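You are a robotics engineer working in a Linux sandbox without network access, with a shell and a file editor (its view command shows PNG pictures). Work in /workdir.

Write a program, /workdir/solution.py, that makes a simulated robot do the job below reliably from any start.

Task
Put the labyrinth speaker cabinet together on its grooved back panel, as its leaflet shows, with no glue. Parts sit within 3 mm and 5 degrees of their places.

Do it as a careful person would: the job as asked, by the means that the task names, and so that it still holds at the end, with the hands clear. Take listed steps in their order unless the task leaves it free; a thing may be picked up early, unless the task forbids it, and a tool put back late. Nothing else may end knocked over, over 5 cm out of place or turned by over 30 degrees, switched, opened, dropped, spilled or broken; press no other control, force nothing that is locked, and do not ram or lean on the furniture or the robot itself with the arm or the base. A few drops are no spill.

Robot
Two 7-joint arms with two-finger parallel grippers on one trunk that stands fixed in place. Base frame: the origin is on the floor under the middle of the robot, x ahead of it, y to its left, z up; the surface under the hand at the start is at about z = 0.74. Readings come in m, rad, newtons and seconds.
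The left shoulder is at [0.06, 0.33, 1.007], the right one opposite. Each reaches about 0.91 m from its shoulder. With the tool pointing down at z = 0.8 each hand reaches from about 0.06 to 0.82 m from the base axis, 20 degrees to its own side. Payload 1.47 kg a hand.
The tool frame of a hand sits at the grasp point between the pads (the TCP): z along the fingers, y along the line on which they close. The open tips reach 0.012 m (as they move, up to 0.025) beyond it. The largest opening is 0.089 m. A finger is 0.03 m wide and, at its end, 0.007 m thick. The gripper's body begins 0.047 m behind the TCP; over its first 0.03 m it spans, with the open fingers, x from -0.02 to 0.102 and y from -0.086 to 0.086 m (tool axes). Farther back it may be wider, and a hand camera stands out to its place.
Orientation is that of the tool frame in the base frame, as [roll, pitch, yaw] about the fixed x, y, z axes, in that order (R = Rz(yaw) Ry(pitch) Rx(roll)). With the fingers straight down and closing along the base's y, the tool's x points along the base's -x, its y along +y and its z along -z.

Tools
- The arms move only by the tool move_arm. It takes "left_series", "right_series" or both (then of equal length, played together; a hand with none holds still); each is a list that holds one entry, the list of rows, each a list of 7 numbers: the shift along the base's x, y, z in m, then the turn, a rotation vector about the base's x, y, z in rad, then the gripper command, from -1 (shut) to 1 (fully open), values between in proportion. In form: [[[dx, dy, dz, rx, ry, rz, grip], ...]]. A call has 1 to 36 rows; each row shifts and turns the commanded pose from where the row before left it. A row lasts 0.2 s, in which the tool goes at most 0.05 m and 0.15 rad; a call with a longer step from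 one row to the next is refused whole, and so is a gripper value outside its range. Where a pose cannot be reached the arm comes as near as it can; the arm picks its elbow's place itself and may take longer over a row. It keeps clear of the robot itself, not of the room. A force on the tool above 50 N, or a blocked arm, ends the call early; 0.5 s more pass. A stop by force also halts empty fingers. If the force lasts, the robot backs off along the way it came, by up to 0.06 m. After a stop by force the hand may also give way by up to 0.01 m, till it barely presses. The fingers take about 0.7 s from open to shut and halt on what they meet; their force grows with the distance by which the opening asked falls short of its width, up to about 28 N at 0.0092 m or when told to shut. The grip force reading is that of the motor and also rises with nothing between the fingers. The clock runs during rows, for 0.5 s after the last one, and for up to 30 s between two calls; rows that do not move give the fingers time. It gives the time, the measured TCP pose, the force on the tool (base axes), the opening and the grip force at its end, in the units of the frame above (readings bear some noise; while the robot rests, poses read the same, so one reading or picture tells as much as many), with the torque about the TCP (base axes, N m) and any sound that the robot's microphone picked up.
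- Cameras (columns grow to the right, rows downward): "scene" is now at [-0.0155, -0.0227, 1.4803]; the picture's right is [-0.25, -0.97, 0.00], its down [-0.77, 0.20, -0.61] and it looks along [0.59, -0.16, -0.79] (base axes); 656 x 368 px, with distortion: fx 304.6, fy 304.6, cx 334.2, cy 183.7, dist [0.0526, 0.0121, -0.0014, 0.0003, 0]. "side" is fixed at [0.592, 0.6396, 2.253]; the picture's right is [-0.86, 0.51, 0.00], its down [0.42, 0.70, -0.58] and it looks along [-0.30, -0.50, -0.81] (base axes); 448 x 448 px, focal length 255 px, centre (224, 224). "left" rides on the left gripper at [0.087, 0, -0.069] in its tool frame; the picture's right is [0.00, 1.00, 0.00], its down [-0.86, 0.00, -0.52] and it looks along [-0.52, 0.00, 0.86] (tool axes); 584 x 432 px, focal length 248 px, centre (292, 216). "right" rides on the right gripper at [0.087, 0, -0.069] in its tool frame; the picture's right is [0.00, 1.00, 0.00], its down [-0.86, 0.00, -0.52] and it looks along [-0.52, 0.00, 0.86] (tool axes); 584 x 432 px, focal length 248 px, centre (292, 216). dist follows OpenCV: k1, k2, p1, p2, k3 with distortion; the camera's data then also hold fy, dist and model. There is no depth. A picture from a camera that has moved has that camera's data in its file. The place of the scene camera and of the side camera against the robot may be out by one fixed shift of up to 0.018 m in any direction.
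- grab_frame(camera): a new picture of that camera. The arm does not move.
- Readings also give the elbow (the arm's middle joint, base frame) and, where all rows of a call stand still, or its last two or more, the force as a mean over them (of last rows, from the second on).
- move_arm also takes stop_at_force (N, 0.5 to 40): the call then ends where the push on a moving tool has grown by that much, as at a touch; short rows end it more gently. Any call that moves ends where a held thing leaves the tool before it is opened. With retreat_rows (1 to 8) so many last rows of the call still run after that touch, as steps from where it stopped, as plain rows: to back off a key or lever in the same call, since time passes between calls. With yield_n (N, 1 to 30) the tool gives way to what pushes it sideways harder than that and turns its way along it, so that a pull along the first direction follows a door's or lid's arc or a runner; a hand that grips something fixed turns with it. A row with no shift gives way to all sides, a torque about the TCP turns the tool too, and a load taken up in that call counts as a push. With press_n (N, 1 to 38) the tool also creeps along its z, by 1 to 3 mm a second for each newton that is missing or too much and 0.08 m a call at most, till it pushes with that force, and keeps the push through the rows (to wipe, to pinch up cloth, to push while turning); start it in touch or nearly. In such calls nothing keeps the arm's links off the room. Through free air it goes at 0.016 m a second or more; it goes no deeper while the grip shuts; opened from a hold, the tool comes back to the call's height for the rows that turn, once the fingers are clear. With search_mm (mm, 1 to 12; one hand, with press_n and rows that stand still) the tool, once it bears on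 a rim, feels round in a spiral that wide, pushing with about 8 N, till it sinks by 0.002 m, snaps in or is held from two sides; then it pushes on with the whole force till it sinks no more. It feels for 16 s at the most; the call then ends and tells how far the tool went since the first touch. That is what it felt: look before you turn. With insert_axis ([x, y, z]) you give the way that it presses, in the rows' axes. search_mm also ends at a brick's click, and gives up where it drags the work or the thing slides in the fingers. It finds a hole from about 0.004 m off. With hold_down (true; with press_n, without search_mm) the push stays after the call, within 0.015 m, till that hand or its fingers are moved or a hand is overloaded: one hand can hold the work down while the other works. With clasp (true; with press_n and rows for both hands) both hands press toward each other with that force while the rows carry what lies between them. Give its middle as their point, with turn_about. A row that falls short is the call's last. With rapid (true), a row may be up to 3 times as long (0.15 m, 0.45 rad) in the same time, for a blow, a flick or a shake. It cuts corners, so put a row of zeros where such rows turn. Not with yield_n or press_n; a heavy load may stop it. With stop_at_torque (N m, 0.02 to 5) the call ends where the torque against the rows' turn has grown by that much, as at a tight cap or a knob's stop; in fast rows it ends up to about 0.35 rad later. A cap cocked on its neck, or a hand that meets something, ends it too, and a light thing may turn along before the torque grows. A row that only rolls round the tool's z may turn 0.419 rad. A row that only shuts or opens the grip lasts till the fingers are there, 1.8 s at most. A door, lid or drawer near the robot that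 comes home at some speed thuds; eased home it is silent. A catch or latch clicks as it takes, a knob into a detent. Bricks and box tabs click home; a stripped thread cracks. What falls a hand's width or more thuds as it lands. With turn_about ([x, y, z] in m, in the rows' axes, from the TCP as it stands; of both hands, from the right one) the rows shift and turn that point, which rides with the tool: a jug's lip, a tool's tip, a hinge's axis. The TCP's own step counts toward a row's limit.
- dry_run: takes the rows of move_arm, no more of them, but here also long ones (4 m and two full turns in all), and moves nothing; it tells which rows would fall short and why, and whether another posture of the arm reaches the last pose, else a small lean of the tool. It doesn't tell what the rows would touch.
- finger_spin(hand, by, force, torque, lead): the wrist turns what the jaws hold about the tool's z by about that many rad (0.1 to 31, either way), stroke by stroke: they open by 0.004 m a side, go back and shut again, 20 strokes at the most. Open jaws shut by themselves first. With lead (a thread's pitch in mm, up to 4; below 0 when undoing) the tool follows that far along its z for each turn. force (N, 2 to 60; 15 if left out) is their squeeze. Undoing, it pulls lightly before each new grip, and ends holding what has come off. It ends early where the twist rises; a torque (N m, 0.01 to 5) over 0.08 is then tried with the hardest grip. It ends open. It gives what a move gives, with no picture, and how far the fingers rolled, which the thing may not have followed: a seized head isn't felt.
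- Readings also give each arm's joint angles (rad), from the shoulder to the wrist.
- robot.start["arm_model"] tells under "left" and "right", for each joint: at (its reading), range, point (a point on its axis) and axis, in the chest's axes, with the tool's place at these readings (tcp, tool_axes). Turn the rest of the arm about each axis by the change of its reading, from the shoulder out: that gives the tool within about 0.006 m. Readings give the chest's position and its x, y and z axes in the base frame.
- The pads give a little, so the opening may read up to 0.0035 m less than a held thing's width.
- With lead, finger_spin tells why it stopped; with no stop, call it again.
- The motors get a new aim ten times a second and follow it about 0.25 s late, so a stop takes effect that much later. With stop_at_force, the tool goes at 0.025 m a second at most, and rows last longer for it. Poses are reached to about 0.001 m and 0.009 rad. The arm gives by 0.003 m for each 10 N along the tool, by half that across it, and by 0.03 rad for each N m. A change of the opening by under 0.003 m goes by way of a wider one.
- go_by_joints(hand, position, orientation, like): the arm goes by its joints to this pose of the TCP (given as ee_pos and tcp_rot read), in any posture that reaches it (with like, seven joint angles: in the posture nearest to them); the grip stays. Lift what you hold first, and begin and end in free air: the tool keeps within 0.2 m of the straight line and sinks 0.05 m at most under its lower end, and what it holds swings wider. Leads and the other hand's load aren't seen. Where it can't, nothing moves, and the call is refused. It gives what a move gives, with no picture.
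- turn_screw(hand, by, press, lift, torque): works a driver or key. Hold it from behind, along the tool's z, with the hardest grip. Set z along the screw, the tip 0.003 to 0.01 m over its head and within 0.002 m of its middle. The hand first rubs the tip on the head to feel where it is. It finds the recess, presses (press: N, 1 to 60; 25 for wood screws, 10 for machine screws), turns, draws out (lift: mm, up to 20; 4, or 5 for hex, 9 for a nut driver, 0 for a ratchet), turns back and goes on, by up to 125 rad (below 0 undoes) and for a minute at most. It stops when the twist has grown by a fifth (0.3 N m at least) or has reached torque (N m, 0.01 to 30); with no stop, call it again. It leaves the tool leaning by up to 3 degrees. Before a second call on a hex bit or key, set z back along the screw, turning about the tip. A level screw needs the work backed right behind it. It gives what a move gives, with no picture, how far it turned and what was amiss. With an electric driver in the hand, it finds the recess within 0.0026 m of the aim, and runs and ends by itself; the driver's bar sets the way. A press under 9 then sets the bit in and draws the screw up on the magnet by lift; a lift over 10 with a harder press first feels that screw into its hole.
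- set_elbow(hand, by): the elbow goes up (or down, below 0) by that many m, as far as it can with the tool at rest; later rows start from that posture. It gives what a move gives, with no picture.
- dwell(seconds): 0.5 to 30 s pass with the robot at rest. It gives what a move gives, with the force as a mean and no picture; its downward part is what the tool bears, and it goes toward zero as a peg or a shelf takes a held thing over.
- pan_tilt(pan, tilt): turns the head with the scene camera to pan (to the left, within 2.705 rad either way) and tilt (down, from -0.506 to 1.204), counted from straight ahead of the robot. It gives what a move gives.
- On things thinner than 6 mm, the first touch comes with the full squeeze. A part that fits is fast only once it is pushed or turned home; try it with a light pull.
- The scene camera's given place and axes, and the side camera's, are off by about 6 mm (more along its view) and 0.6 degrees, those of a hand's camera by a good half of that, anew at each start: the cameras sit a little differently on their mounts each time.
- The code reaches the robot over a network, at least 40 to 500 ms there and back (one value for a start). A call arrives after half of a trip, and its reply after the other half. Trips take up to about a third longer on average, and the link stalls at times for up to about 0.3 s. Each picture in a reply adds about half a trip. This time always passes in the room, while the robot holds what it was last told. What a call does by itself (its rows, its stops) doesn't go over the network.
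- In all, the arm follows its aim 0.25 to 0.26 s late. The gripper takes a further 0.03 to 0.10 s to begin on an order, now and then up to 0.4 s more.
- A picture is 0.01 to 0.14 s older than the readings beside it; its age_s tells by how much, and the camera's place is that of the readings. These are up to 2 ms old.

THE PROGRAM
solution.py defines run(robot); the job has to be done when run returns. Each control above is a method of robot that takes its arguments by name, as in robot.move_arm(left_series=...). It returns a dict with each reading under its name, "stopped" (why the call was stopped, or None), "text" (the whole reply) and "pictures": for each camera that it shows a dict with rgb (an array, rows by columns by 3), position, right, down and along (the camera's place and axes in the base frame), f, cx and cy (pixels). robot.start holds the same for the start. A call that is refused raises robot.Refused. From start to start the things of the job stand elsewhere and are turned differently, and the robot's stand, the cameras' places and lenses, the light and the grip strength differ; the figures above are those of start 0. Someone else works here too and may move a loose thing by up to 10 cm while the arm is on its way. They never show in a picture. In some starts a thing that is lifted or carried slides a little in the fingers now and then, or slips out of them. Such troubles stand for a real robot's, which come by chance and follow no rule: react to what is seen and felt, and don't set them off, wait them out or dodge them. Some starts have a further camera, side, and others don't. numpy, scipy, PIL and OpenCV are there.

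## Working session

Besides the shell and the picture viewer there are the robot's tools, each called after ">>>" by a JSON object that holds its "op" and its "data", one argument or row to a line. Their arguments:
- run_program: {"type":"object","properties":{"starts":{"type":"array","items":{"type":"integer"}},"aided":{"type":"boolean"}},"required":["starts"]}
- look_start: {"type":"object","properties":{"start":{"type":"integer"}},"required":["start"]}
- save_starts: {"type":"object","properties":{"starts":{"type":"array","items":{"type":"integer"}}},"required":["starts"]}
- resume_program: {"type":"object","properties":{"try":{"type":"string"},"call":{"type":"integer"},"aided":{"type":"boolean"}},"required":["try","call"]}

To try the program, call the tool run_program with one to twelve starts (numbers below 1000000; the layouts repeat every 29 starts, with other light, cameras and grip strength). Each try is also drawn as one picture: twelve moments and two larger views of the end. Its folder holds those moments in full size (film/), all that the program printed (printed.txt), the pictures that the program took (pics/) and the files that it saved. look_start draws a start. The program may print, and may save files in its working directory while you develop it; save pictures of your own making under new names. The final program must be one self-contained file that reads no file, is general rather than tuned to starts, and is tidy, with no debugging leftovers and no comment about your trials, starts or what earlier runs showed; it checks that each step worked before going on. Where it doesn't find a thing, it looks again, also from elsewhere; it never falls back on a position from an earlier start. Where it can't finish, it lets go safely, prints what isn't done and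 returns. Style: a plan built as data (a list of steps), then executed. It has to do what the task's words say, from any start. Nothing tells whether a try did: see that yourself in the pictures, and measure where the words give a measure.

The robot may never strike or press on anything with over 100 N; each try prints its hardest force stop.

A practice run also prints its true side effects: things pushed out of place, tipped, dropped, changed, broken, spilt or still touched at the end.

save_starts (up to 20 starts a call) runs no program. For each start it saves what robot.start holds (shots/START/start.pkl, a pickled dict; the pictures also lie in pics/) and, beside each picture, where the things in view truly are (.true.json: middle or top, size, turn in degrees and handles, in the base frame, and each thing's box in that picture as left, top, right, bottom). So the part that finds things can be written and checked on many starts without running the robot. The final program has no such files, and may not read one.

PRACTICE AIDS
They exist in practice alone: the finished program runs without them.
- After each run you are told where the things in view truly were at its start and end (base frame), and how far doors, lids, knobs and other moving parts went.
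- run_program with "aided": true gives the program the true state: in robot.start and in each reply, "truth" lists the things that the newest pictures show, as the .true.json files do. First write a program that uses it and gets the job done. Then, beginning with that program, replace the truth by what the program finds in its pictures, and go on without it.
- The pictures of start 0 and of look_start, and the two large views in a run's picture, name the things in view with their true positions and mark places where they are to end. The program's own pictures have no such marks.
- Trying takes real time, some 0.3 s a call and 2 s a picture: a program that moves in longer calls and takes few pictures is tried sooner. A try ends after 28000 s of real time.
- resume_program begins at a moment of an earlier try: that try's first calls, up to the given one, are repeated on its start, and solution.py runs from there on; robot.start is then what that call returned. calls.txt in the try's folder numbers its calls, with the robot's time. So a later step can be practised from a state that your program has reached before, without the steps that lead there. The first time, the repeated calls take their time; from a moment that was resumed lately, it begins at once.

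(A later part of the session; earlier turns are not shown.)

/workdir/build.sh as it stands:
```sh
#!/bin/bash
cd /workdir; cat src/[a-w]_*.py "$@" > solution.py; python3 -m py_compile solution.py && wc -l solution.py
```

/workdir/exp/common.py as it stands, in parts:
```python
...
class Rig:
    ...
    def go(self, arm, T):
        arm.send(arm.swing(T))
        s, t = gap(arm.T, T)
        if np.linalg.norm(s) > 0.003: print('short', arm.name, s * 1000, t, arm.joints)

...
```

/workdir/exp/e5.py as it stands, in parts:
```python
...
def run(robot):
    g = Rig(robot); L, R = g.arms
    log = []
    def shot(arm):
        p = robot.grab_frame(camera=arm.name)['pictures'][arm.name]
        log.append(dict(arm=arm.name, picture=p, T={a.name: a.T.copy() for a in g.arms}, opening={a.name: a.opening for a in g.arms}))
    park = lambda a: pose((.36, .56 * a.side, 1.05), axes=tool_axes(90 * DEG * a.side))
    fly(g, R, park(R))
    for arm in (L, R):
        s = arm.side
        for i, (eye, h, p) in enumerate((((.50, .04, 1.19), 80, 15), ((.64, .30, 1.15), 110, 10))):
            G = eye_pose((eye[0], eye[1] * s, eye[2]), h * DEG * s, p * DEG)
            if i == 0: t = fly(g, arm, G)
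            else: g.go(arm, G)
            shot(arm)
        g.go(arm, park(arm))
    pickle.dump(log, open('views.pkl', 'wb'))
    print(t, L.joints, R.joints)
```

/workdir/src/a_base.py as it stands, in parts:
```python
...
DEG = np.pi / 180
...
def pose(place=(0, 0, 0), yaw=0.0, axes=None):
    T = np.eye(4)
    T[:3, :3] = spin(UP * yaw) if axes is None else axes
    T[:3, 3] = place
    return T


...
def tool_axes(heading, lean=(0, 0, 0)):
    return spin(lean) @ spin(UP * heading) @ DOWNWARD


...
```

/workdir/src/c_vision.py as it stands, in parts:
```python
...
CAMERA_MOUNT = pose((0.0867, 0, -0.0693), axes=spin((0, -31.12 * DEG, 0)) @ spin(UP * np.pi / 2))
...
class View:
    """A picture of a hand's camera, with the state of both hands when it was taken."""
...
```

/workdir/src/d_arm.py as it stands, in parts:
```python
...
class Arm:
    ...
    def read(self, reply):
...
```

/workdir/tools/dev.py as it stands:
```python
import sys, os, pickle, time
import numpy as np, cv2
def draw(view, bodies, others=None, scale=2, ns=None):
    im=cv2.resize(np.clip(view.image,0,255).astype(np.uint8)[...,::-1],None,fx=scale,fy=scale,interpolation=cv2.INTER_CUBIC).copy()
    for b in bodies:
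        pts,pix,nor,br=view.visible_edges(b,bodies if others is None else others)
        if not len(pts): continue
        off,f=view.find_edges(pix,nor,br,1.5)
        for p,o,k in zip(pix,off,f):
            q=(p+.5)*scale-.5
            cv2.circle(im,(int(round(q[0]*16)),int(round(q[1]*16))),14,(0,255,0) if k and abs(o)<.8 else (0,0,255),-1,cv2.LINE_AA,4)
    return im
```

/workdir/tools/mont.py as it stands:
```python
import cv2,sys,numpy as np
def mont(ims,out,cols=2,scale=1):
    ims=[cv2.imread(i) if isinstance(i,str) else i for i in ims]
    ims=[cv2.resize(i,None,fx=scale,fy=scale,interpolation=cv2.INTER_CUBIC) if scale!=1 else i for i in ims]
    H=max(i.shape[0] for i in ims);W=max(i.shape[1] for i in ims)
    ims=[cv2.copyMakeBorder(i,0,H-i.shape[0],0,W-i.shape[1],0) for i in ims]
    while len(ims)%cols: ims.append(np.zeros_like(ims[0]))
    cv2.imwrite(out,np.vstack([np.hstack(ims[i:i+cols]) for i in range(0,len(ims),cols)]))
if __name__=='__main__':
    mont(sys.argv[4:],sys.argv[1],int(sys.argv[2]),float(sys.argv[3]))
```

View /workdir/view/m0.png

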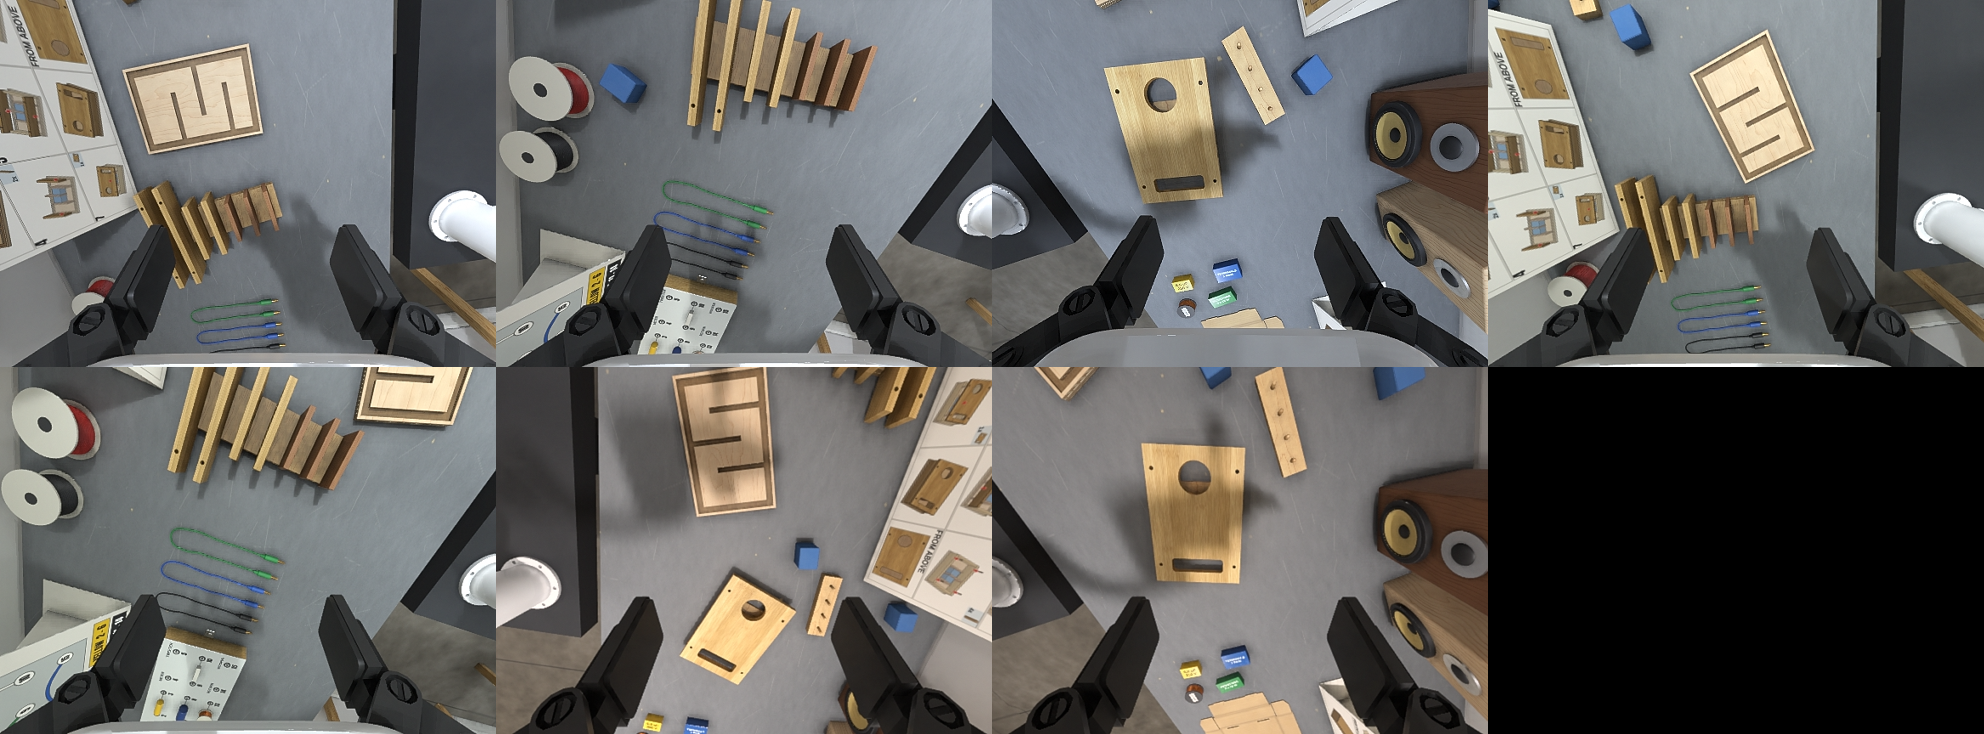

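```bash
cd /workdir && python3 - <<'EOF'
s=open('exp/e5.py').read()
s=s.replace("enumerate((((.50, .04, 1.19), 80, 15), ((.64, .30, 1.15), 110, 10)))","enumerate((((.47, -.02 + .03 * s, 1.18), 80, 20), ((.65, -.03 + .22 * s, 1.15), 90, 20)))").replace("eye[1] * s","eye[1]").replace("        g.go(arm, park(arm))\n","        if arm is L: g.go(arm, park(arm))\n").replace("    print(t, L.joints, R.joints)\n","")
open('exp/e5.py','w').write(s)
EOF
./build.sh exp/common.py exp/e5.py
```

```text
586 solution.py
```

>>> {"op": "run_program", "data": {
  "starts": [0,2,3,5,12,13,14,17,18,21,25,27]
}}

```text
start 0: the program ran to its end; ended at 16 s after 10 calls; force stops 0; side effects: none; picture: runs/012_start0/film.png
truly, at the start (base frame, m): grooved back panel middle [0.498, -0.093, 0.747], turned -26.0 degrees; long wall middle [0.781, 0.288, 0.778], turned -68.0 degrees; long wall middle [0.744, 0.274, 0.778], turned -68.0 degrees; short wall middle [0.706, 0.259, 0.778], turned -68.0 degrees; short wall middle [0.669, 0.244, 0.778], turned -68.0 degrees; walnut divider middle [0.632, 0.229, 0.778], turned -68.0 degrees; walnut divider middle [0.595, 0.215, 0.778], turned -68.0 degrees; walnut divider middle [0.558, 0.2, 0.778], turned -68.0 degrees; foam damper middle [0.735, 0.003, 0.763], turned 159.0 degrees; foam damper middle [0.514, 0.1, 0.763], turned -142.0 degrees; short dowel middle [0.756, -0.167, 0.764], turned -106.0 degrees; short dowel middle [0.746, -0.202, 0.764], turned -106.0 degrees; short dowel middle [0.735, -0.236, 0.764], turned -106.0 degrees; short dowel middle [0.725, -0.271, 0.764], turned -106.0 degrees; bamboo baffle middle [0.589, -0.308, 0.774], turned -84.0 degrees; panel rest middle [0.588, -0.303, 0.754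], turned -84.0 degrees
truly, at the end (base frame, m): grooved back panel middle [0.498, -0.093, 0.747], turned -26.0 degrees; long wall middle [0.781, 0.288, 0.778], turned -68.0 degrees; long wall middle [0.744, 0.274, 0.778], turned -68.0 degrees; short wall middle [0.706, 0.259, 0.778], turned -68.0 degrees; short wall middle [0.669, 0.244, 0.778], turned -68.0 degrees; walnut divider middle [0.632, 0.229, 0.778], turned -68.0 degrees; walnut divider middle [0.595, 0.215, 0.778], turned -68.0 degrees; walnut divider middle [0.558, 0.2, 0.778], turned -68.0 degrees; foam damper middle [0.735, 0.003, 0.763], turned 159.0 degrees; foam damper middle [0.514, 0.1, 0.763], turned -142.0 degrees; short dowel middle [0.756, -0.167, 0.764], turned -106.0 degrees; bamboo baffle middle [0.589, -0.308, 0.774], turned -84.0 degrees; panel rest middle [0.588, -0.303, 0.754], turned -84.0 degrees; dowel block middle [0.74, -0.219, 0.75], turned -106.0 degrees; blue banana plug middle [0.53, 0.565, 0.746], turned -90.0 degrees; blue banana plug middle [0.53, 0.525, 0.746], turned -90.0 degrees

start 2: the program ran to its end; ended at 19 s after 10 calls; force stops 0; side effects: none; picture: runs/012_start2/film.png
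truly, at the start (base frame, m): grooved back panel middle [0.586, -0.079, 0.747], turned -89.0 degrees; long wall middle [0.68, 0.2, 0.778], turned -69.0 degrees; long wall middle [0.643, 0.186, 0.778], turned -69.0 degrees; short wall middle [0.606, 0.172, 0.778], turned -69.0 degrees; short wall middle [0.568, 0.157, 0.778], turned -69.0 degrees; walnut divider middle [0.531, 0.143, 0.778], turned -69.0 degrees; walnut divider middle [0.494, 0.129, 0.778], turned -69.0 degrees; walnut divider middle [0.456, 0.114, 0.778], turned -69.0 degrees; foam damper middle [0.452, -0.058, 0.763], turned 62.0 degrees; foam damper middle [0.751, -0.064, 0.763], turned -151.0 degrees; bamboo baffle middle [0.532, -0.382, 0.774], turned -62.0 degrees; panel rest middle [0.53, -0.377, 0.754], turned -62.0 degrees; panel rack middle [0.568, 0.157, 0.75], turned -69.0 degrees; dowel block middle [0.744, -0.263, 0.75], turned -105.0 degrees
truly, at the end (base frame, m): grooved back panel middle [0.586, -0.079, 0.747], turned -89.0 degrees; long wall middle [0.68, 0.2, 0.778], turned -69.0 degrees; long wall middle [0.643, 0.186, 0.778], turned -69.0 degrees; short wall middle [0.606, 0.172, 0.778], turned -69.0 degrees; short wall middle [0.568, 0.157, 0.778], turned -69.0 degrees; walnut divider middle [0.531, 0.143, 0.778], turned -69.0 degrees; walnut divider middle [0.494, 0.129, 0.778], turned -69.0 degrees; walnut divider middle [0.456, 0.114, 0.778], turned -69.0 degrees; foam damper middle [0.452, -0.058, 0.763], turned 62.0 degrees; foam damper middle [0.751, -0.064, 0.763], turned -151.0 degrees; short dowel middle [0.758, -0.211, 0.764], turned -105.0 degrees; bamboo baffle middle [0.532, -0.382, 0.774], turned -62.0 degrees; dowel block middle [0.744, -0.263, 0.75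], turned -105.0 degrees; panel rest middle [0.53, -0.377, 0.754], turned -62.0 degrees; blue banana plug middle [0.53, 0.565, 0.746], turned -90.0 degrees; blue banana plug middle [0.53, 0.525, 0.746], turned -90.0 degrees
short left [ 1.2 -2.3  3. ] [-0. -0. -0.] [-0.2  -0.37 -0.38  2.15 -0.14  1.34 -2.1 ]

start 3: the program ran to its end; ended at 19 s after 10 calls; force stops 0; side effects: none; picture: runs/012_start3/film.png
truly, at the start (base frame, m): grooved back panel middle [0.4, -0.181, 0.747], turned 108.0 degrees; long wall middle [0.746, 0.135, 0.778], turned -84.0 degrees; long wall middle [0.707, 0.131, 0.778], turned -84.0 degrees; short wall middle [0.667, 0.128, 0.778], turned -84.0 degrees; short wall middle [0.627, 0.124, 0.778], turned -84.0 degrees; walnut divider middle [0.587, 0.12, 0.778], turned -84.0 degrees; walnut divider middle [0.547, 0.116, 0.778], turned -84.0 degrees; walnut divider middle [0.508, 0.112, 0.778], turned -84.0 degrees; foam damper middle [0.628, -0.032, 0.763], turned -28.0 degrees; foam damper middle [0.737, -0.17, 0.763], turned 101.0 degrees; short dowel middle [0.59, -0.162, 0.764], turned -65.0 degrees; short dowel middle [0.605, -0.195, 0.764], turned -65.0 degrees; short dowel middle [0.62, -0.227, 0.764], turned -65.0 degrees; short dowel middle [0.636, -0.26, 0.764], turned -65.0 degrees; bamboo baffle middle [0.508, -0.461, 0.774], turned -114.0 degrees; black banana plug middle [0.53, 0.545, 0.746], turned -90.0 degrees
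truly, at the end (base frame, m): grooved back panel middle [0.4, -0.181, 0.747], turned 108.0 degrees; long wall middle [0.746, 0.135, 0.778], turned -84.0 degrees; long wall middle [0.707, 0.131, 0.778], turned -84.0 degrees; short wall middle [0.667, 0.128, 0.778], turned -84.0 degrees; short wall middle [0.627, 0.124, 0.778], turned -84.0 degrees; walnut divider middle [0.587, 0.12, 0.778], turned -84.0 degrees; walnut divider middle [0.547, 0.116, 0.778], turned -84.0 degrees; walnut divider middle [0.508, 0.112, 0.778], turned -84.0 degrees; foam damper middle [0.628, -0.032, 0.763], turned -28.0 degrees; foam damper middle [0.737, -0.17, 0.763], turned 101.0 degrees; short dowel middle [0.59, -0.162, 0.764], turned -65.0 degrees; bamboo baffle middle [0.508, -0.461, 0.774], turned -114.0 degrees; dowel block middle [0.613, -0.211, 0.75], turned -65.0 degrees; leaflet middle [0.89, -0.261, 0.873], turned -90.0 degrees; black banana plug middle [0.53, 0.545, 0.746], turned -90.0 degrees; black banana plug middle [0.53, 0.505, 0.746], turned -90.0 degrees

start 5: the program ran to its end; ended at 20 s after 10 calls; force stops 0; side effects: none; picture: runs/012_start5/film.png
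truly, at the start (base frame, m): grooved back panel middle [0.533, 0.024, 0.747], turned 66.0 degrees; long wall middle [0.755, 0.271, 0.778], turned -89.0 degrees; long wall middle [0.715, 0.271, 0.778], turned -89.0 degrees; short wall middle [0.675, 0.27, 0.778], turned -89.0 degrees; short wall middle [0.635, 0.269, 0.778], turned -89.0 degrees; walnut divider middle [0.595, 0.268, 0.778], turned -89.0 degrees; walnut divider middle [0.555, 0.267, 0.778], turned -89.0 degrees; walnut divider middle [0.515, 0.266, 0.778], turned -89.0 degrees; foam damper middle [0.789, 0.02, 0.763], turned -57.0 degrees; foam damper middle [0.705, -0.095, 0.763], turned -37.0 degrees; short dowel middle [0.714, -0.22, 0.764], turned -100.0 degrees; short dowel middle [0.708, -0.256, 0.764], turned -100.0 degrees; short dowel middle [0.702, -0.291, 0.764], turned -100.0 degrees; short dowel middle [0.696, -0.326, 0.764], turned -100.0 degrees; bamboo baffle middle [0.541, -0.27, 0.774], turned -93.0 degrees; yellow capacitor middle [0.41, -0.655, 0.75], turned -6.0 degrees
truly, at the end (base frame, m): grooved back panel middle [0.533, 0.024, 0.747], turned 66.0 degrees; long wall middle [0.755, 0.271, 0.778], turned -89.0 degrees; long wall middle [0.715, 0.271, 0.778], turned -89.0 degrees; short wall middle [0.675, 0.27, 0.778], turned -89.0 degrees; short wall middle [0.635, 0.269, 0.778], turned -89.0 degrees; walnut divider middle [0.595, 0.268, 0.778], turned -89.0 degrees; walnut divider middle [0.555, 0.267, 0.778], turned -89.0 degrees; walnut divider middle [0.515, 0.266, 0.778], turned -89.0 degrees; foam damper middle [0.789, 0.02, 0.763], turned -57.0 degrees; foam damper middle [0.705, -0.095, 0.763], turned -37.0 degrees; bamboo baffle middle [0.541, -0.27, 0.774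], turned -93.0 degrees; dowel block middle [0.705, -0.273, 0.75], turned -100.0 degrees; panel rest middle [0.541, -0.265, 0.754], turned -93.0 degrees; blue banana plug middle [0.58, 0.575, 0.746], turned -90.0 degrees; green banana plug middle [0.58, 0.535, 0.746], turned -90.0 degrees; blue banana plug middle [0.58, 0.615, 0.746], turned -90.0 degrees
short left [ 0.7 -1.5  3.1] [-0. -0.  0.] [-0.2  -0.37 -0.38  2.15 -0.14  1.34 -2.1 ]

start 12: the program ran to its end; ended at 26 s after 10 calls; force stops 0; side effects: none; picture: runs/012_start12/film.png
truly, at the start (base frame, m): grooved back panel middle [0.501, -0.189, 0.747], turned 18.0 degrees; long wall middle [0.772, 0.2, 0.778], turned -82.0 degrees; long wall middle [0.732, 0.194, 0.778], turned -82.0 degrees; short wall middle [0.692, 0.188, 0.778], turned -82.0 degrees; short wall middle [0.653, 0.182, 0.778], turned -82.0 degrees; walnut divider middle [0.613, 0.177, 0.778], turned -82.0 degrees; walnut divider middle [0.574, 0.171, 0.778], turned -82.0 degrees; walnut divider middle [0.534, 0.165, 0.778], turned -82.0 degrees; foam damper middle [0.698, -0.064, 0.763], turned 129.0 degrees; foam damper middle [0.517, 0.008, 0.763], turned 53.0 degrees; short dowel middle [0.743, -0.214, 0.764], turned -80.0 degrees; bamboo baffle middle [0.604, -0.395, 0.774], turned -98.0 degrees; yellow capacitor middle [0.36, -0.755, 0.75], turned -6.0 degrees; black banana plug middle [0.53, 0.595, 0.746], turned -90.0 degrees; black banana plug middle [0.53, 0.555, 0.746], turned -90.0 degrees; blue banana plug middle [0.53, 0.515, 0.746], turned -90.0 degrees
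truly, at the end (base frame, m): grooved back panel middle [0.501, -0.189, 0.747], turned 18.0 degrees; long wall middle [0.772, 0.2, 0.778], turned -82.0 degrees; long wall middle [0.732, 0.194, 0.778], turned -82.0 degrees; short wall middle [0.692, 0.188, 0.778], turned -82.0 degrees; short wall middle [0.653, 0.182, 0.778], turned -82.0 degrees; walnut divider middle [0.613, 0.177, 0.778], turned -82.0 degrees; walnut divider middle [0.574, 0.171, 0.778], turned -82.0 degrees; walnut divider middle [0.534, 0.165, 0.778], turned -82.0 degrees; foam damper middle [0.698, -0.064, 0.763], turned 129.0 degrees; foam damper middle [0.517, 0.008, 0.763], turned 53.0 degrees; short dowel middle [0.743, -0.214, 0.764], turned -80.0 degrees; bamboo baffle middle [0.604, -0.395, 0.774], turned -98.0 degrees; panel rest middle [0.605, -0.391, 0.754], turned -98.0 degrees; dowel block middle [0.752, -0.267, 0.75], turned -80.0 degrees; black banana plug middle [0.53, 0.555, 0.746], turned -90.0 degrees; black banana plug middle [0.53, 0.595, 0.746], turned -90.0 degrees

start 13: the program ran to its end; ended at 20 s after 10 calls; force stops 0; side effects: none; picture: runs/012_start13/film.png
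truly, at the start (base frame, m): grooved back panel middle [0.499, -0.15, 0.747], turned -53.0 degrees; long wall middle [0.708, 0.165, 0.778], turned -80.0 degrees; long wall middle [0.669, 0.158, 0.778], turned -80.0 degrees; short wall middle [0.63, 0.151, 0.778], turned -80.0 degrees; short wall middle [0.59, 0.144, 0.778], turned -80.0 degrees; walnut divider middle [0.551, 0.137, 0.778], turned -80.0 degrees; walnut divider middle [0.511, 0.13, 0.778], turned -80.0 degrees; walnut divider middle [0.472, 0.122, 0.778], turned -80.0 degrees; foam damper middle [0.704, -0.058, 0.763], turned -25.0 degrees; foam damper middle [0.775, 0.163, 0.763], turned 175.0 degrees; short dowel middle [0.72, -0.244, 0.764], turned -84.0 degrees; short dowel middle [0.724, -0.28, 0.764], turned -84.0 degrees; short dowel middle [0.728, -0.315, 0.764], turned -84.0 degrees; short dowel middle [0.732, -0.351, 0.764], turned -84.0 degrees; bamboo baffle middle [0.543, -0.473, 0.774], turned -76.0 degrees; panel rack middle [0.59, 0.144, 0.75], turned -80.0 degrees
truly, at the end (base frame, m): grooved back panel middle [0.499, -0.15, 0.747], turned -53.0 degrees; long wall middle [0.708, 0.165, 0.778], turned -80.0 degrees; long wall middle [0.669, 0.158, 0.778], turned -80.0 degrees; short wall middle [0.63, 0.151, 0.778], turned -80.0 degrees; short wall middle [0.59, 0.144, 0.778], turned -80.0 degrees; walnut divider middle [0.551, 0.137, 0.778], turned -80.0 degrees; walnut divider middle [0.511, 0.13, 0.778], turned -80.0 degrees; walnut divider middle [0.472, 0.122, 0.778], turned -80.0 degrees; foam damper middle [0.704, -0.058, 0.763], turned -25.0 degrees; foam damper middle [0.775, 0.163, 0.763], turned 175.0 degrees; bamboo baffle middle [0.543, -0.473, 0.774], turned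 -76.0 degrees; dowel block middle [0.726, -0.297, 0.75], turned -84.0 degrees; black banana plug middle [0.53, 0.545, 0.746], turned -90.0 degrees; black banana plug middle [0.53, 0.505, 0.746], turned -90.0 degrees; blue banana plug middle [0.53, 0.465, 0.746], turned -90.0 degrees; panel rest middle [0.542, -0.468, 0.754], turned -76.0 degrees

start 14: the program ran to its end; ended at 23 s after 10 calls; force stops 0; side effects: none; picture: runs/012_start14/film.png
truly, at the start (base frame, m): grooved back panel middle [0.492, -0.076, 0.747], turned -88.0 degrees; long wall middle [0.752, 0.245, 0.778], turned -91.0 degrees; long wall middle [0.712, 0.246, 0.778], turned -91.0 degrees; short wall middle [0.672, 0.247, 0.778], turned -91.0 degrees; short wall middle [0.632, 0.248, 0.778], turned -91.0 degrees; walnut divider middle [0.592, 0.249, 0.778], turned -91.0 degrees; walnut divider middle [0.552, 0.25, 0.778], turned -91.0 degrees; walnut divider middle [0.512, 0.251, 0.778], turned -91.0 degrees; foam damper middle [0.596, 0.118, 0.763], turned -83.0 degrees; foam damper middle [0.622, -0.203, 0.763], turned -179.0 degrees; short dowel middle [0.659, -0.276, 0.764], turned -112.0 degrees; short dowel middle [0.646, -0.309, 0.764], turned -112.0 degrees; bamboo baffle middle [0.474, -0.356, 0.774], turned -89.0 degrees; yellow capacitor middle [0.36, -0.705, 0.75], turned -6.0 degrees; black banana plug middle [0.53, 0.645, 0.746], turned -90.0 degrees; black banana plug middle [0.53, 0.605, 0.746], turned -90.0 degrees
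truly, at the end (base frame, m): grooved back panel middle [0.492, -0.076, 0.747], turned -88.0 degrees; long wall middle [0.752, 0.245, 0.778], turned -91.0 degrees; long wall middle [0.712, 0.246, 0.778], turned -91.0 degrees; short wall middle [0.672, 0.247, 0.778], turned -91.0 degrees; short wall middle [0.632, 0.248, 0.778], turned -91.0 degrees; walnut divider middle [0.592, 0.249, 0.778], turned -91.0 degrees; walnut divider middle [0.552, 0.25, 0.778], turned -91.0 degrees; walnut divider middle [0.512, 0.251, 0.778], turned -91.0 degrees; foam damper middle [0.596, 0.118, 0.763], turned -83.0 degrees; foam damper middle [0.622, -0.203, 0.763], turned -179.0 degrees; bamboo baffle middle [0.474, -0.356, 0.774], turned -89.0 degrees; dowel block middle [0.639, -0.326, 0.75], turned -112.0 degrees; blue banana plug middle [0.53, 0.565, 0.746], turned -90.0 degrees; blue banana plug middle [0.53, 0.525, 0.746], turned -90.0 degrees; black banana plug middle [0.53, 0.605, 0.746], turned -90.0 degrees; panel rest middle [0.474, -0.351, 0.754], turned -89.0 degrees
short left [-2.5  0.9  1.6] [-0. -0.  0.] [-0.46 -0.34 -0.16  2.14 -0.06  1.34 -2.17]

start 17: the program ran to its end; ended at 21 s after 10 calls; force stops 0; side effects: none; picture: runs/012_start17/film.png
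truly, at the start (base frame, m): grooved back panel middle [0.597, -0.015, 0.747], turned -180.0 degrees; long wall middle [0.724, 0.248, 0.778], turned -82.0 degrees; long wall middle [0.684, 0.242, 0.778], turned -82.0 degrees; short wall middle [0.645, 0.237, 0.778], turned -82.0 degrees; short wall middle [0.605, 0.231, 0.778], turned -82.0 degrees; walnut divider middle [0.566, 0.225, 0.778], turned -82.0 degrees; walnut divider middle [0.526, 0.22, 0.778], turned -82.0 degrees; walnut divider middle [0.487, 0.214, 0.778], turned -82.0 degrees; foam damper middle [0.837, 0.343, 0.763], turned 70.0 degrees; foam damper middle [0.763, -0.302, 0.763], turned -156.0 degrees; short dowel middle [0.664, -0.222, 0.764], turned -79.0 degrees; short dowel middle [0.671, -0.257, 0.764], turned -79.0 degrees; short dowel middle [0.678, -0.293, 0.764], turned -79.0 degrees; short dowel middle [0.684, -0.328, 0.764], turned -79.0 degrees; bamboo baffle middle [0.5, -0.317, 0.774], turned -104.0 degrees; panel rest middle [0.501, -0.312, 0.754], turned -104.0 degrees
truly, at the end (base frame, m): grooved back panel middle [0.597, -0.015, 0.747], turned -180.0 degrees; long wall middle [0.724, 0.248, 0.778], turned -82.0 degrees; long wall middle [0.684, 0.242, 0.778], turned -82.0 degrees; short wall middle [0.645, 0.237, 0.778], turned -82.0 degrees; short wall middle [0.605, 0.231, 0.778], turned -82.0 degrees; walnut divider middle [0.566, 0.225, 0.778], turned -82.0 degrees; walnut divider middle [0.526, 0.22, 0.778], turned -82.0 degrees; walnut divider middle [0.487, 0.214, 0.778], turned -82.0 degrees; foam damper middle [0.837, 0.343, 0.763], turned 70.0 degrees; foam damper middle [0.763, -0.302, 0.763], turned -156.0 degrees; bamboo baffle middle [0.5, -0.317,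 0.774], turned -104.0 degrees; dowel block middle [0.674, -0.275, 0.75], turned -79.0 degrees; panel rest middle [0.501, -0.312, 0.754], turned -104.0 degrees; blue banana plug middle [0.53, 0.575, 0.746], turned -90.0 degrees; green banana plug middle [0.53, 0.535, 0.746], turned -90.0 degrees; blue banana plug middle [0.53, 0.615, 0.746], turned -90.0 degrees

start 18: the program ran to its end; ended at 20 s after 10 calls; force stops 0; side effects: none; picture: runs/012_start18/film.png
truly, at the start (base frame, m): grooved back panel middle [0.577, -0.17, 0.747], turned 101.0 degrees; long wall middle [0.69, 0.245, 0.778], turned -65.0 degrees; long wall middle [0.654, 0.229, 0.778], turned -65.0 degrees; short wall middle [0.618, 0.212, 0.778], turned -65.0 degrees; short wall middle [0.581, 0.195, 0.778], turned -65.0 degrees; walnut divider middle [0.545, 0.178, 0.778], turned -65.0 degrees; walnut divider middle [0.509, 0.161, 0.778], turned -65.0 degrees; walnut divider middle [0.472, 0.144, 0.778], turned -65.0 degrees; foam damper middle [0.736, -0.09, 0.763], turned -15.0 degrees; foam damper middle [0.752, -0.417, 0.763], turned -87.0 degrees; bamboo baffle middle [0.559, -0.395, 0.774], turned -103.0 degrees; panel rack middle [0.581, 0.195, 0.75], turned -65.0 degrees; panel rest middle [0.56, -0.39, 0.754], turned -103.0 degrees; green banana plug middle [0.58, 0.395, 0.746], turned -90.0 degrees
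truly, at the end (base frame, m): grooved back panel middle [0.577, -0.17, 0.747], turned 101.0 degrees; long wall middle [0.69, 0.245, 0.778], turned -65.0 degrees; long wall middle [0.654, 0.229, 0.778], turned -65.0 degrees; short wall middle [0.618, 0.212, 0.778], turned -65.0 degrees; short wall middle [0.581, 0.195, 0.778], turned -65.0 degrees; walnut divider middle [0.545, 0.178, 0.778], turned -65.0 degrees; walnut divider middle [0.509, 0.161, 0.778], turned -65.0 degrees; walnut divider middle [0.472, 0.144, 0.778], turned -65.0 degrees; foam damper middle [0.736, -0.09, 0.763], turned -15.0 degrees; foam damper middle [0.752, -0.417, 0.763], turned -87.0 degrees; short dowel middle [0.763, -0.199, 0.764], turned -62.0 degrees; short dowel middle [0.78, -0.231, 0.764], turned -62.0 degrees; short dowel middle [0.797, -0.263, 0.764], turned -62.0 degrees; short dowel middle [0.814, -0.294, 0.764], turned -62.0 degrees; bamboo baffle middle [0.559, -0.395, 0.774], turned -103.0 degrees; panel rest middle [0.56, -0.39, 0.754], turned -103.0 degrees

start 21: the program ran to its end; ended at 21 s after 10 calls; force stops 0; side effects: none; picture: runs/012_start21/film.png
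truly, at the start (base frame, m): grooved back panel middle [0.456, 0.026, 0.747], turned 107.0 degrees; long wall middle [0.743, 0.225, 0.778], turned -93.0 degrees; long wall middle [0.703, 0.227, 0.778], turned -93.0 degrees; short wall middle [0.663, 0.228, 0.778], turned -93.0 degrees; short wall middle [0.623, 0.23, 0.778], turned -93.0 degrees; walnut divider middle [0.583, 0.232, 0.778], turned -93.0 degrees; walnut divider middle [0.543, 0.234, 0.778], turned -93.0 degrees; walnut divider middle [0.504, 0.236, 0.778], turned -93.0 degrees; foam damper middle [0.649, -0.151, 0.763], turned -171.0 degrees; foam damper middle [0.898, -0.256, 0.763], turned 6.0 degrees; short dowel middle [0.722, -0.21, 0.764], turned -89.0 degrees; short dowel middle [0.723, -0.246, 0.764], turned -89.0 degrees; short dowel middle [0.723, -0.282, 0.764], turned -89.0 degrees; short dowel middle [0.724, -0.318, 0.764], turned -89.0 degrees; bamboo baffle middle [0.536, -0.356, 0.774], turned -112.0 degrees; yellow capacitor middle [0.36, -0.705, 0.75], turned -6.0 degrees
truly, at the end (base frame, m): grooved back panel middle [0.456, 0.026, 0.747], turned 107.0 degrees; long wall middle [0.743, 0.225, 0.778], turned -93.0 degrees; long wall middle [0.703, 0.227, 0.778], turned -93.0 degrees; short wall middle [0.663, 0.228, 0.778], turned -93.0 degrees; short wall middle [0.623, 0.23, 0.778], turned -93.0 degrees; walnut divider middle [0.583, 0.232, 0.778], turned -93.0 degrees; walnut divider middle [0.543, 0.234, 0.778], turned -93.0 degrees; walnut divider middle [0.504, 0.236, 0.778], turned -93.0 degrees; foam damper middle [0.649, -0.151, 0.763], turned -171.0 degrees; foam damper middle [0.898, -0.256, 0.763], turned 6.0 degrees; bamboo baffle middle [0.536, -0.356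, 0.774], turned -112.0 degrees; dowel block middle [0.723, -0.264, 0.75], turned -89.0 degrees; panel rest middle [0.538, -0.351, 0.754], turned -112.0 degrees; blue banana plug middle [0.53, 0.565, 0.746], turned -90.0 degrees; blue banana plug middle [0.53, 0.525, 0.746], turned -90.0 degrees; black banana plug middle [0.53, 0.605, 0.746], turned -90.0 degrees

start 25: the program ran to its end; ended at 17 s after 10 calls; force stops 0; side effects: none; picture: runs/012_start25/film.png
truly, at the start (base frame, m): grooved back panel middle [0.435, 0.094, 0.747], turned 6.0 degrees; long wall middle [0.732, 0.336, 0.778], turned -68.0 degrees; long wall middle [0.694, 0.321, 0.778], turned -68.0 degrees; short wall middle [0.657, 0.306, 0.778], turned -68.0 degrees; short wall middle [0.62, 0.292, 0.778], turned -68.0 degrees; walnut divider middle [0.583, 0.277, 0.778], turned -68.0 degrees; walnut divider middle [0.546, 0.262, 0.778], turned -68.0 degrees; walnut divider middle [0.508, 0.247, 0.778], turned -68.0 degrees; foam damper middle [0.861, 0.233, 0.763], turned -112.0 degrees; foam damper middle [0.723, -0.358, 0.763], turned 162.0 degrees; short dowel middle [0.71, -0.095, 0.764], turned -80.0 degrees; short dowel middle [0.716, -0.13, 0.764], turned -80.0 degrees; short dowel middle [0.722, -0.166, 0.764], turned -80.0 degrees; short dowel middle [0.728, -0.201, 0.764], turned -80.0 degrees; bamboo baffle middle [0.531, -0.308, 0.774], turned -116.0 degrees; panel rack middle [0.62, 0.292, 0.75], turned -68.0 degrees
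truly, at the end (base frame, m): grooved back panel middle [0.435, 0.094, 0.747], turned 6.0 degrees; long wall middle [0.732, 0.336, 0.778], turned -68.0 degrees; long wall middle [0.694, 0.321, 0.778], turned -68.0 degrees; short wall middle [0.657, 0.306, 0.778], turned -68.0 degrees; short wall middle [0.62, 0.292, 0.778], turned -68.0 degrees; walnut divider middle [0.583, 0.277, 0.778], turned -68.0 degrees; walnut divider middle [0.546, 0.262, 0.778], turned -68.0 degrees; walnut divider middle [0.508, 0.247, 0.778], turned -68.0 degrees; foam damper middle [0.861, 0.233, 0.763], turned -112.0 degrees; foam damper middle [0.723, -0.358, 0.763], turned 162.0 degrees; short dowel middle [0.71, -0.095, 0.764], turned -80.0 degrees; short dowel middle [0.716, -0.13, 0.764], turned -80.0 degrees; short dowel middle [0.722, -0.166, 0.764], turned -80.0 degrees; bamboo baffle middle [0.531, -0.308, 0.774], turned -116.0 degrees; panel rest middle [0.534, -0.303, 0.754], turned -116.0 degrees; dowel block middle [0.719, -0.148, 0.75], turned -80.0 degrees

start 27: the program ran to its end; ended at 20 s after 10 calls; force stops 0; side effects: none; picture: runs/012_start27/film.png
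truly, at the start (base frame, m): grooved back panel middle [0.535, -0.13, 0.747], turned -15.0 degrees; long wall middle [0.642, 0.294, 0.778], turned -67.0 degrees; long wall middle [0.606, 0.278, 0.778], turned -67.0 degrees; short wall middle [0.569, 0.262, 0.778], turned -67.0 degrees; short wall middle [0.532, 0.246, 0.778], turned -67.0 degrees; walnut divider middle [0.495, 0.23, 0.778], turned -67.0 degrees; walnut divider middle [0.459, 0.215, 0.778], turned -67.0 degrees; walnut divider middle [0.422, 0.199, 0.778], turned -67.0 degrees; foam damper middle [0.895, 0.173, 0.763], turned -135.0 degrees; foam damper middle [0.452, 0.092, 0.763], turned -111.0 degrees; short dowel middle [0.724, -0.247, 0.764], turned -94.0 degrees; bamboo baffle middle [0.539, -0.333, 0.774], turned -113.0 degrees; panel rack middle [0.532, 0.246, 0.75], turned -67.0 degrees; panel rest middle [0.541, -0.328, 0.754], turned -113.0 degrees; green banana plug middle [0.53, 0.445, 0.746], turned -90.0 degrees; dowel block middle [0.728, -0.193, 0.75], turned -94.0 degrees
truly, at the end (base frame, m): grooved back panel middle [0.535, -0.13, 0.747], turned -15.0 degrees; long wall middle [0.642, 0.294, 0.778], turned -67.0 degrees; long wall middle [0.606, 0.278, 0.778], turned -67.0 degrees; short wall middle [0.569, 0.262, 0.778], turned -67.0 degrees; short wall middle [0.532, 0.246, 0.778], turned -67.0 degrees; walnut divider middle [0.495, 0.23, 0.778], turned -67.0 degrees; walnut divider middle [0.459, 0.215, 0.778], turned -67.0 degrees; walnut divider middle [0.422, 0.199, 0.778], turned -67.0 degrees; foam damper middle [0.895, 0.173, 0.763], turned -135.0 degrees; foam damper middle [0.452, 0.092, 0.763], turned -111.0 degrees; short dowel middle [0.732, -0.139,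 0.764], turned -94.0 degrees; short dowel middle [0.729, -0.175, 0.764], turned -94.0 degrees; bamboo baffle middle [0.539, -0.333, 0.774], turned -113.0 degrees; panel rest middle [0.541, -0.328, 0.754], turned -113.0 degrees; dowel block middle [0.728, -0.193, 0.75], turned -94.0 degrees; blue banana plug middle [0.53, 0.565, 0.746], turned -90.0 degrees
```

```bash
cd /workdir; ls -ld --time-style=full-iso runs/012*/views.pkl
```

```text
-rw-r--r-- 1 agent agent 3030565 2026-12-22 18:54:50.827306346 +0000 runs/012_start0/views.pkl
-rw-r--r-- 1 agent agent 3030565 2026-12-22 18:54:37.359314798 +0000 runs/012_start12/views.pkl
-rw-r--r-- 1 agent agent 3030565 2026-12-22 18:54:16.177105640 +0000 runs/012_start13/views.pkl
-rw-r--r-- 1 agent agent 3030565 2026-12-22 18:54:21.867305287 +0000 runs/012_start14/views.pkl
-rw-r--r-- 1 agent agent 3030565 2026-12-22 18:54:52.901453711 +0000 runs/012_start17/views.pkl
-rw-r--r-- 1 agent agent 3030565 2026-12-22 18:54:53.315135307 +0000 runs/012_start18/views.pkl
-rw-r--r-- 1 agent agent 3030565 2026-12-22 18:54:36.030163807 +0000 runs/012_start2/views.pkl
-rw-r--r-- 1 agent agent 3030565 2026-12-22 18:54:35.671305792 +0000 runs/012_start21/views.pkl
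-rw-r--r-- 1 agent agent 3030565 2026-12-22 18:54:48.791306272 +0000 runs/012_start25/views.pkl
-rw-r--r-- 1 agent agent 3030565 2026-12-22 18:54:36.611305826 +0000 runs/012_start27/views.pkl
-rw-r--r-- 1 agent agent 3030565 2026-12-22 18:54:14.461854992 +0000 runs/012_start3/views.pkl
-rw-r--r-- 1 agent agent 3030565 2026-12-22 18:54:18.344978761 +0000 runs/012_start5/views.pkl
```

```bash
cd /workdir && cat > tools/off.py <<'EOF'
import sys, glob, pickle, time, types
sys.path.insert(0,'/workdir/tools')
src=''.join(open(f).read() for f in sorted(glob.glob('/workdir/src/[a-w]_*.py')))
open('/tmp/sol_off.py','w').write(src)
sys.path.insert(0,'/tmp')
from sol_off import *
import sol_off
from dev import draw
from mont import mont
np.set_printoptions(suppress=True, precision=2, linewidth=200)
def fake(name):
    a=Arm.__new__(Arm); a.name=name; a.side=1 if name=='left' else -1; a.shoulder=np.array([.06,.33*a.side,1.007]); a.mount=CAMERA_MOUNT.copy(); a.opening=a.grip=.089
    a.T=pose((.36,.56*a.side,1.05),axes=tool_axes(90*DEG*a.side)); return a
def load(path):
    arms=[fake('left'),fake('right')]; views=[]
    for e in pickle.load(open(path,'rb')):
        for a in arms: a.T=e['T'][a.name]; a.opening=e['opening'][a.name]
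        views.append(View(arms[e['arm']=='right'],e['picture'],arms))
    return arms,views
def show(name, T):
    print(name, T[:3, 3] * 1000, Rotation.from_matrix(T[:3, :3]).as_euler('xyz', degrees=True))
STARTS=[0,2,3,5,12,13,14,17,18,21,25,27]
EOF
cat > /tmp/t1.py <<'EOF'
import sys; sys.path.insert(0,'/workdir/tools')
from off import *
ims=[]
for s in STARTS[:12]:
    arms,views=load(f'/workdir/runs/012_start{s}/views.pkl')
    for v in views[1:3]:
        im=cv2.GaussianBlur(v.image,(0,0),0.7)+6
        w=np.log(im[...,0]/im[...,2]); 
        med=np.median(w[:245][np.abs(w[:245])<.35])
        print(s,v.arm.name,round(med,2),np.median(im[:245],axis=(0,1)))
        w=w-med
        c=cv2.applyColorMap(np.clip(128+w*128,0,255).astype(np.uint8),cv2.COLORMAP_TURBO)
        if s in (0,13,17,21): ims+=[v.image.astype(np.uint8)[...,::-1].copy(),c]
mont(ims,'/workdir/view/m0.png',4,.8)
EOF
python3 /tmp/t1.py
```

```text
0 left 0.05 [128.21 125.15 118.3 ]
0 right -0.03 [113.36 117.62 107.71]
2 left 0.01 [128.32 128.61 124.66]
2 right -0.05 [105.98 105.99 102.35]
3 left -0.07 [143.41 150.13 148.63]
3 right -0.01 [109.13 109.64 106.29]
5 left -0.03 [137.67 141.39 138.75]
5 right 0.04 [131.71 127.96 116.7 ]
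12 left -0.07 [130.88 135.47 137.22]
12 right -0.1 [108.36 111.1  109.09]
13 left -0.05 [122.02 126.02 125.46]
13 right -0.01 [102.24 102.97  96.4 ]
14 left -0.04 [130.91 134.41 134.8 ]
14 right -0.09 [104.51 106.32 100.83]
17 left -0.08 [152.6  155.74 159.84]
17 right -0.14 [121.7  123.06 121.49]
18 left 0.01 [153.59 151.11 144.78]
18 right -0.09 [109.13 116.06 113.94]
21 left -0.05 [148.49 152.94 154.19]
21 right 0.03 [129.02 120.1  106.38]
25 left 0.01 [138.29 135.6  133.74]
25 right -0.01 [125.92 123.25 118.59]
27 left 0.06 [149.29 147.15 137.52]
27 right 0.1 [120.9  116.67 107.43]
```

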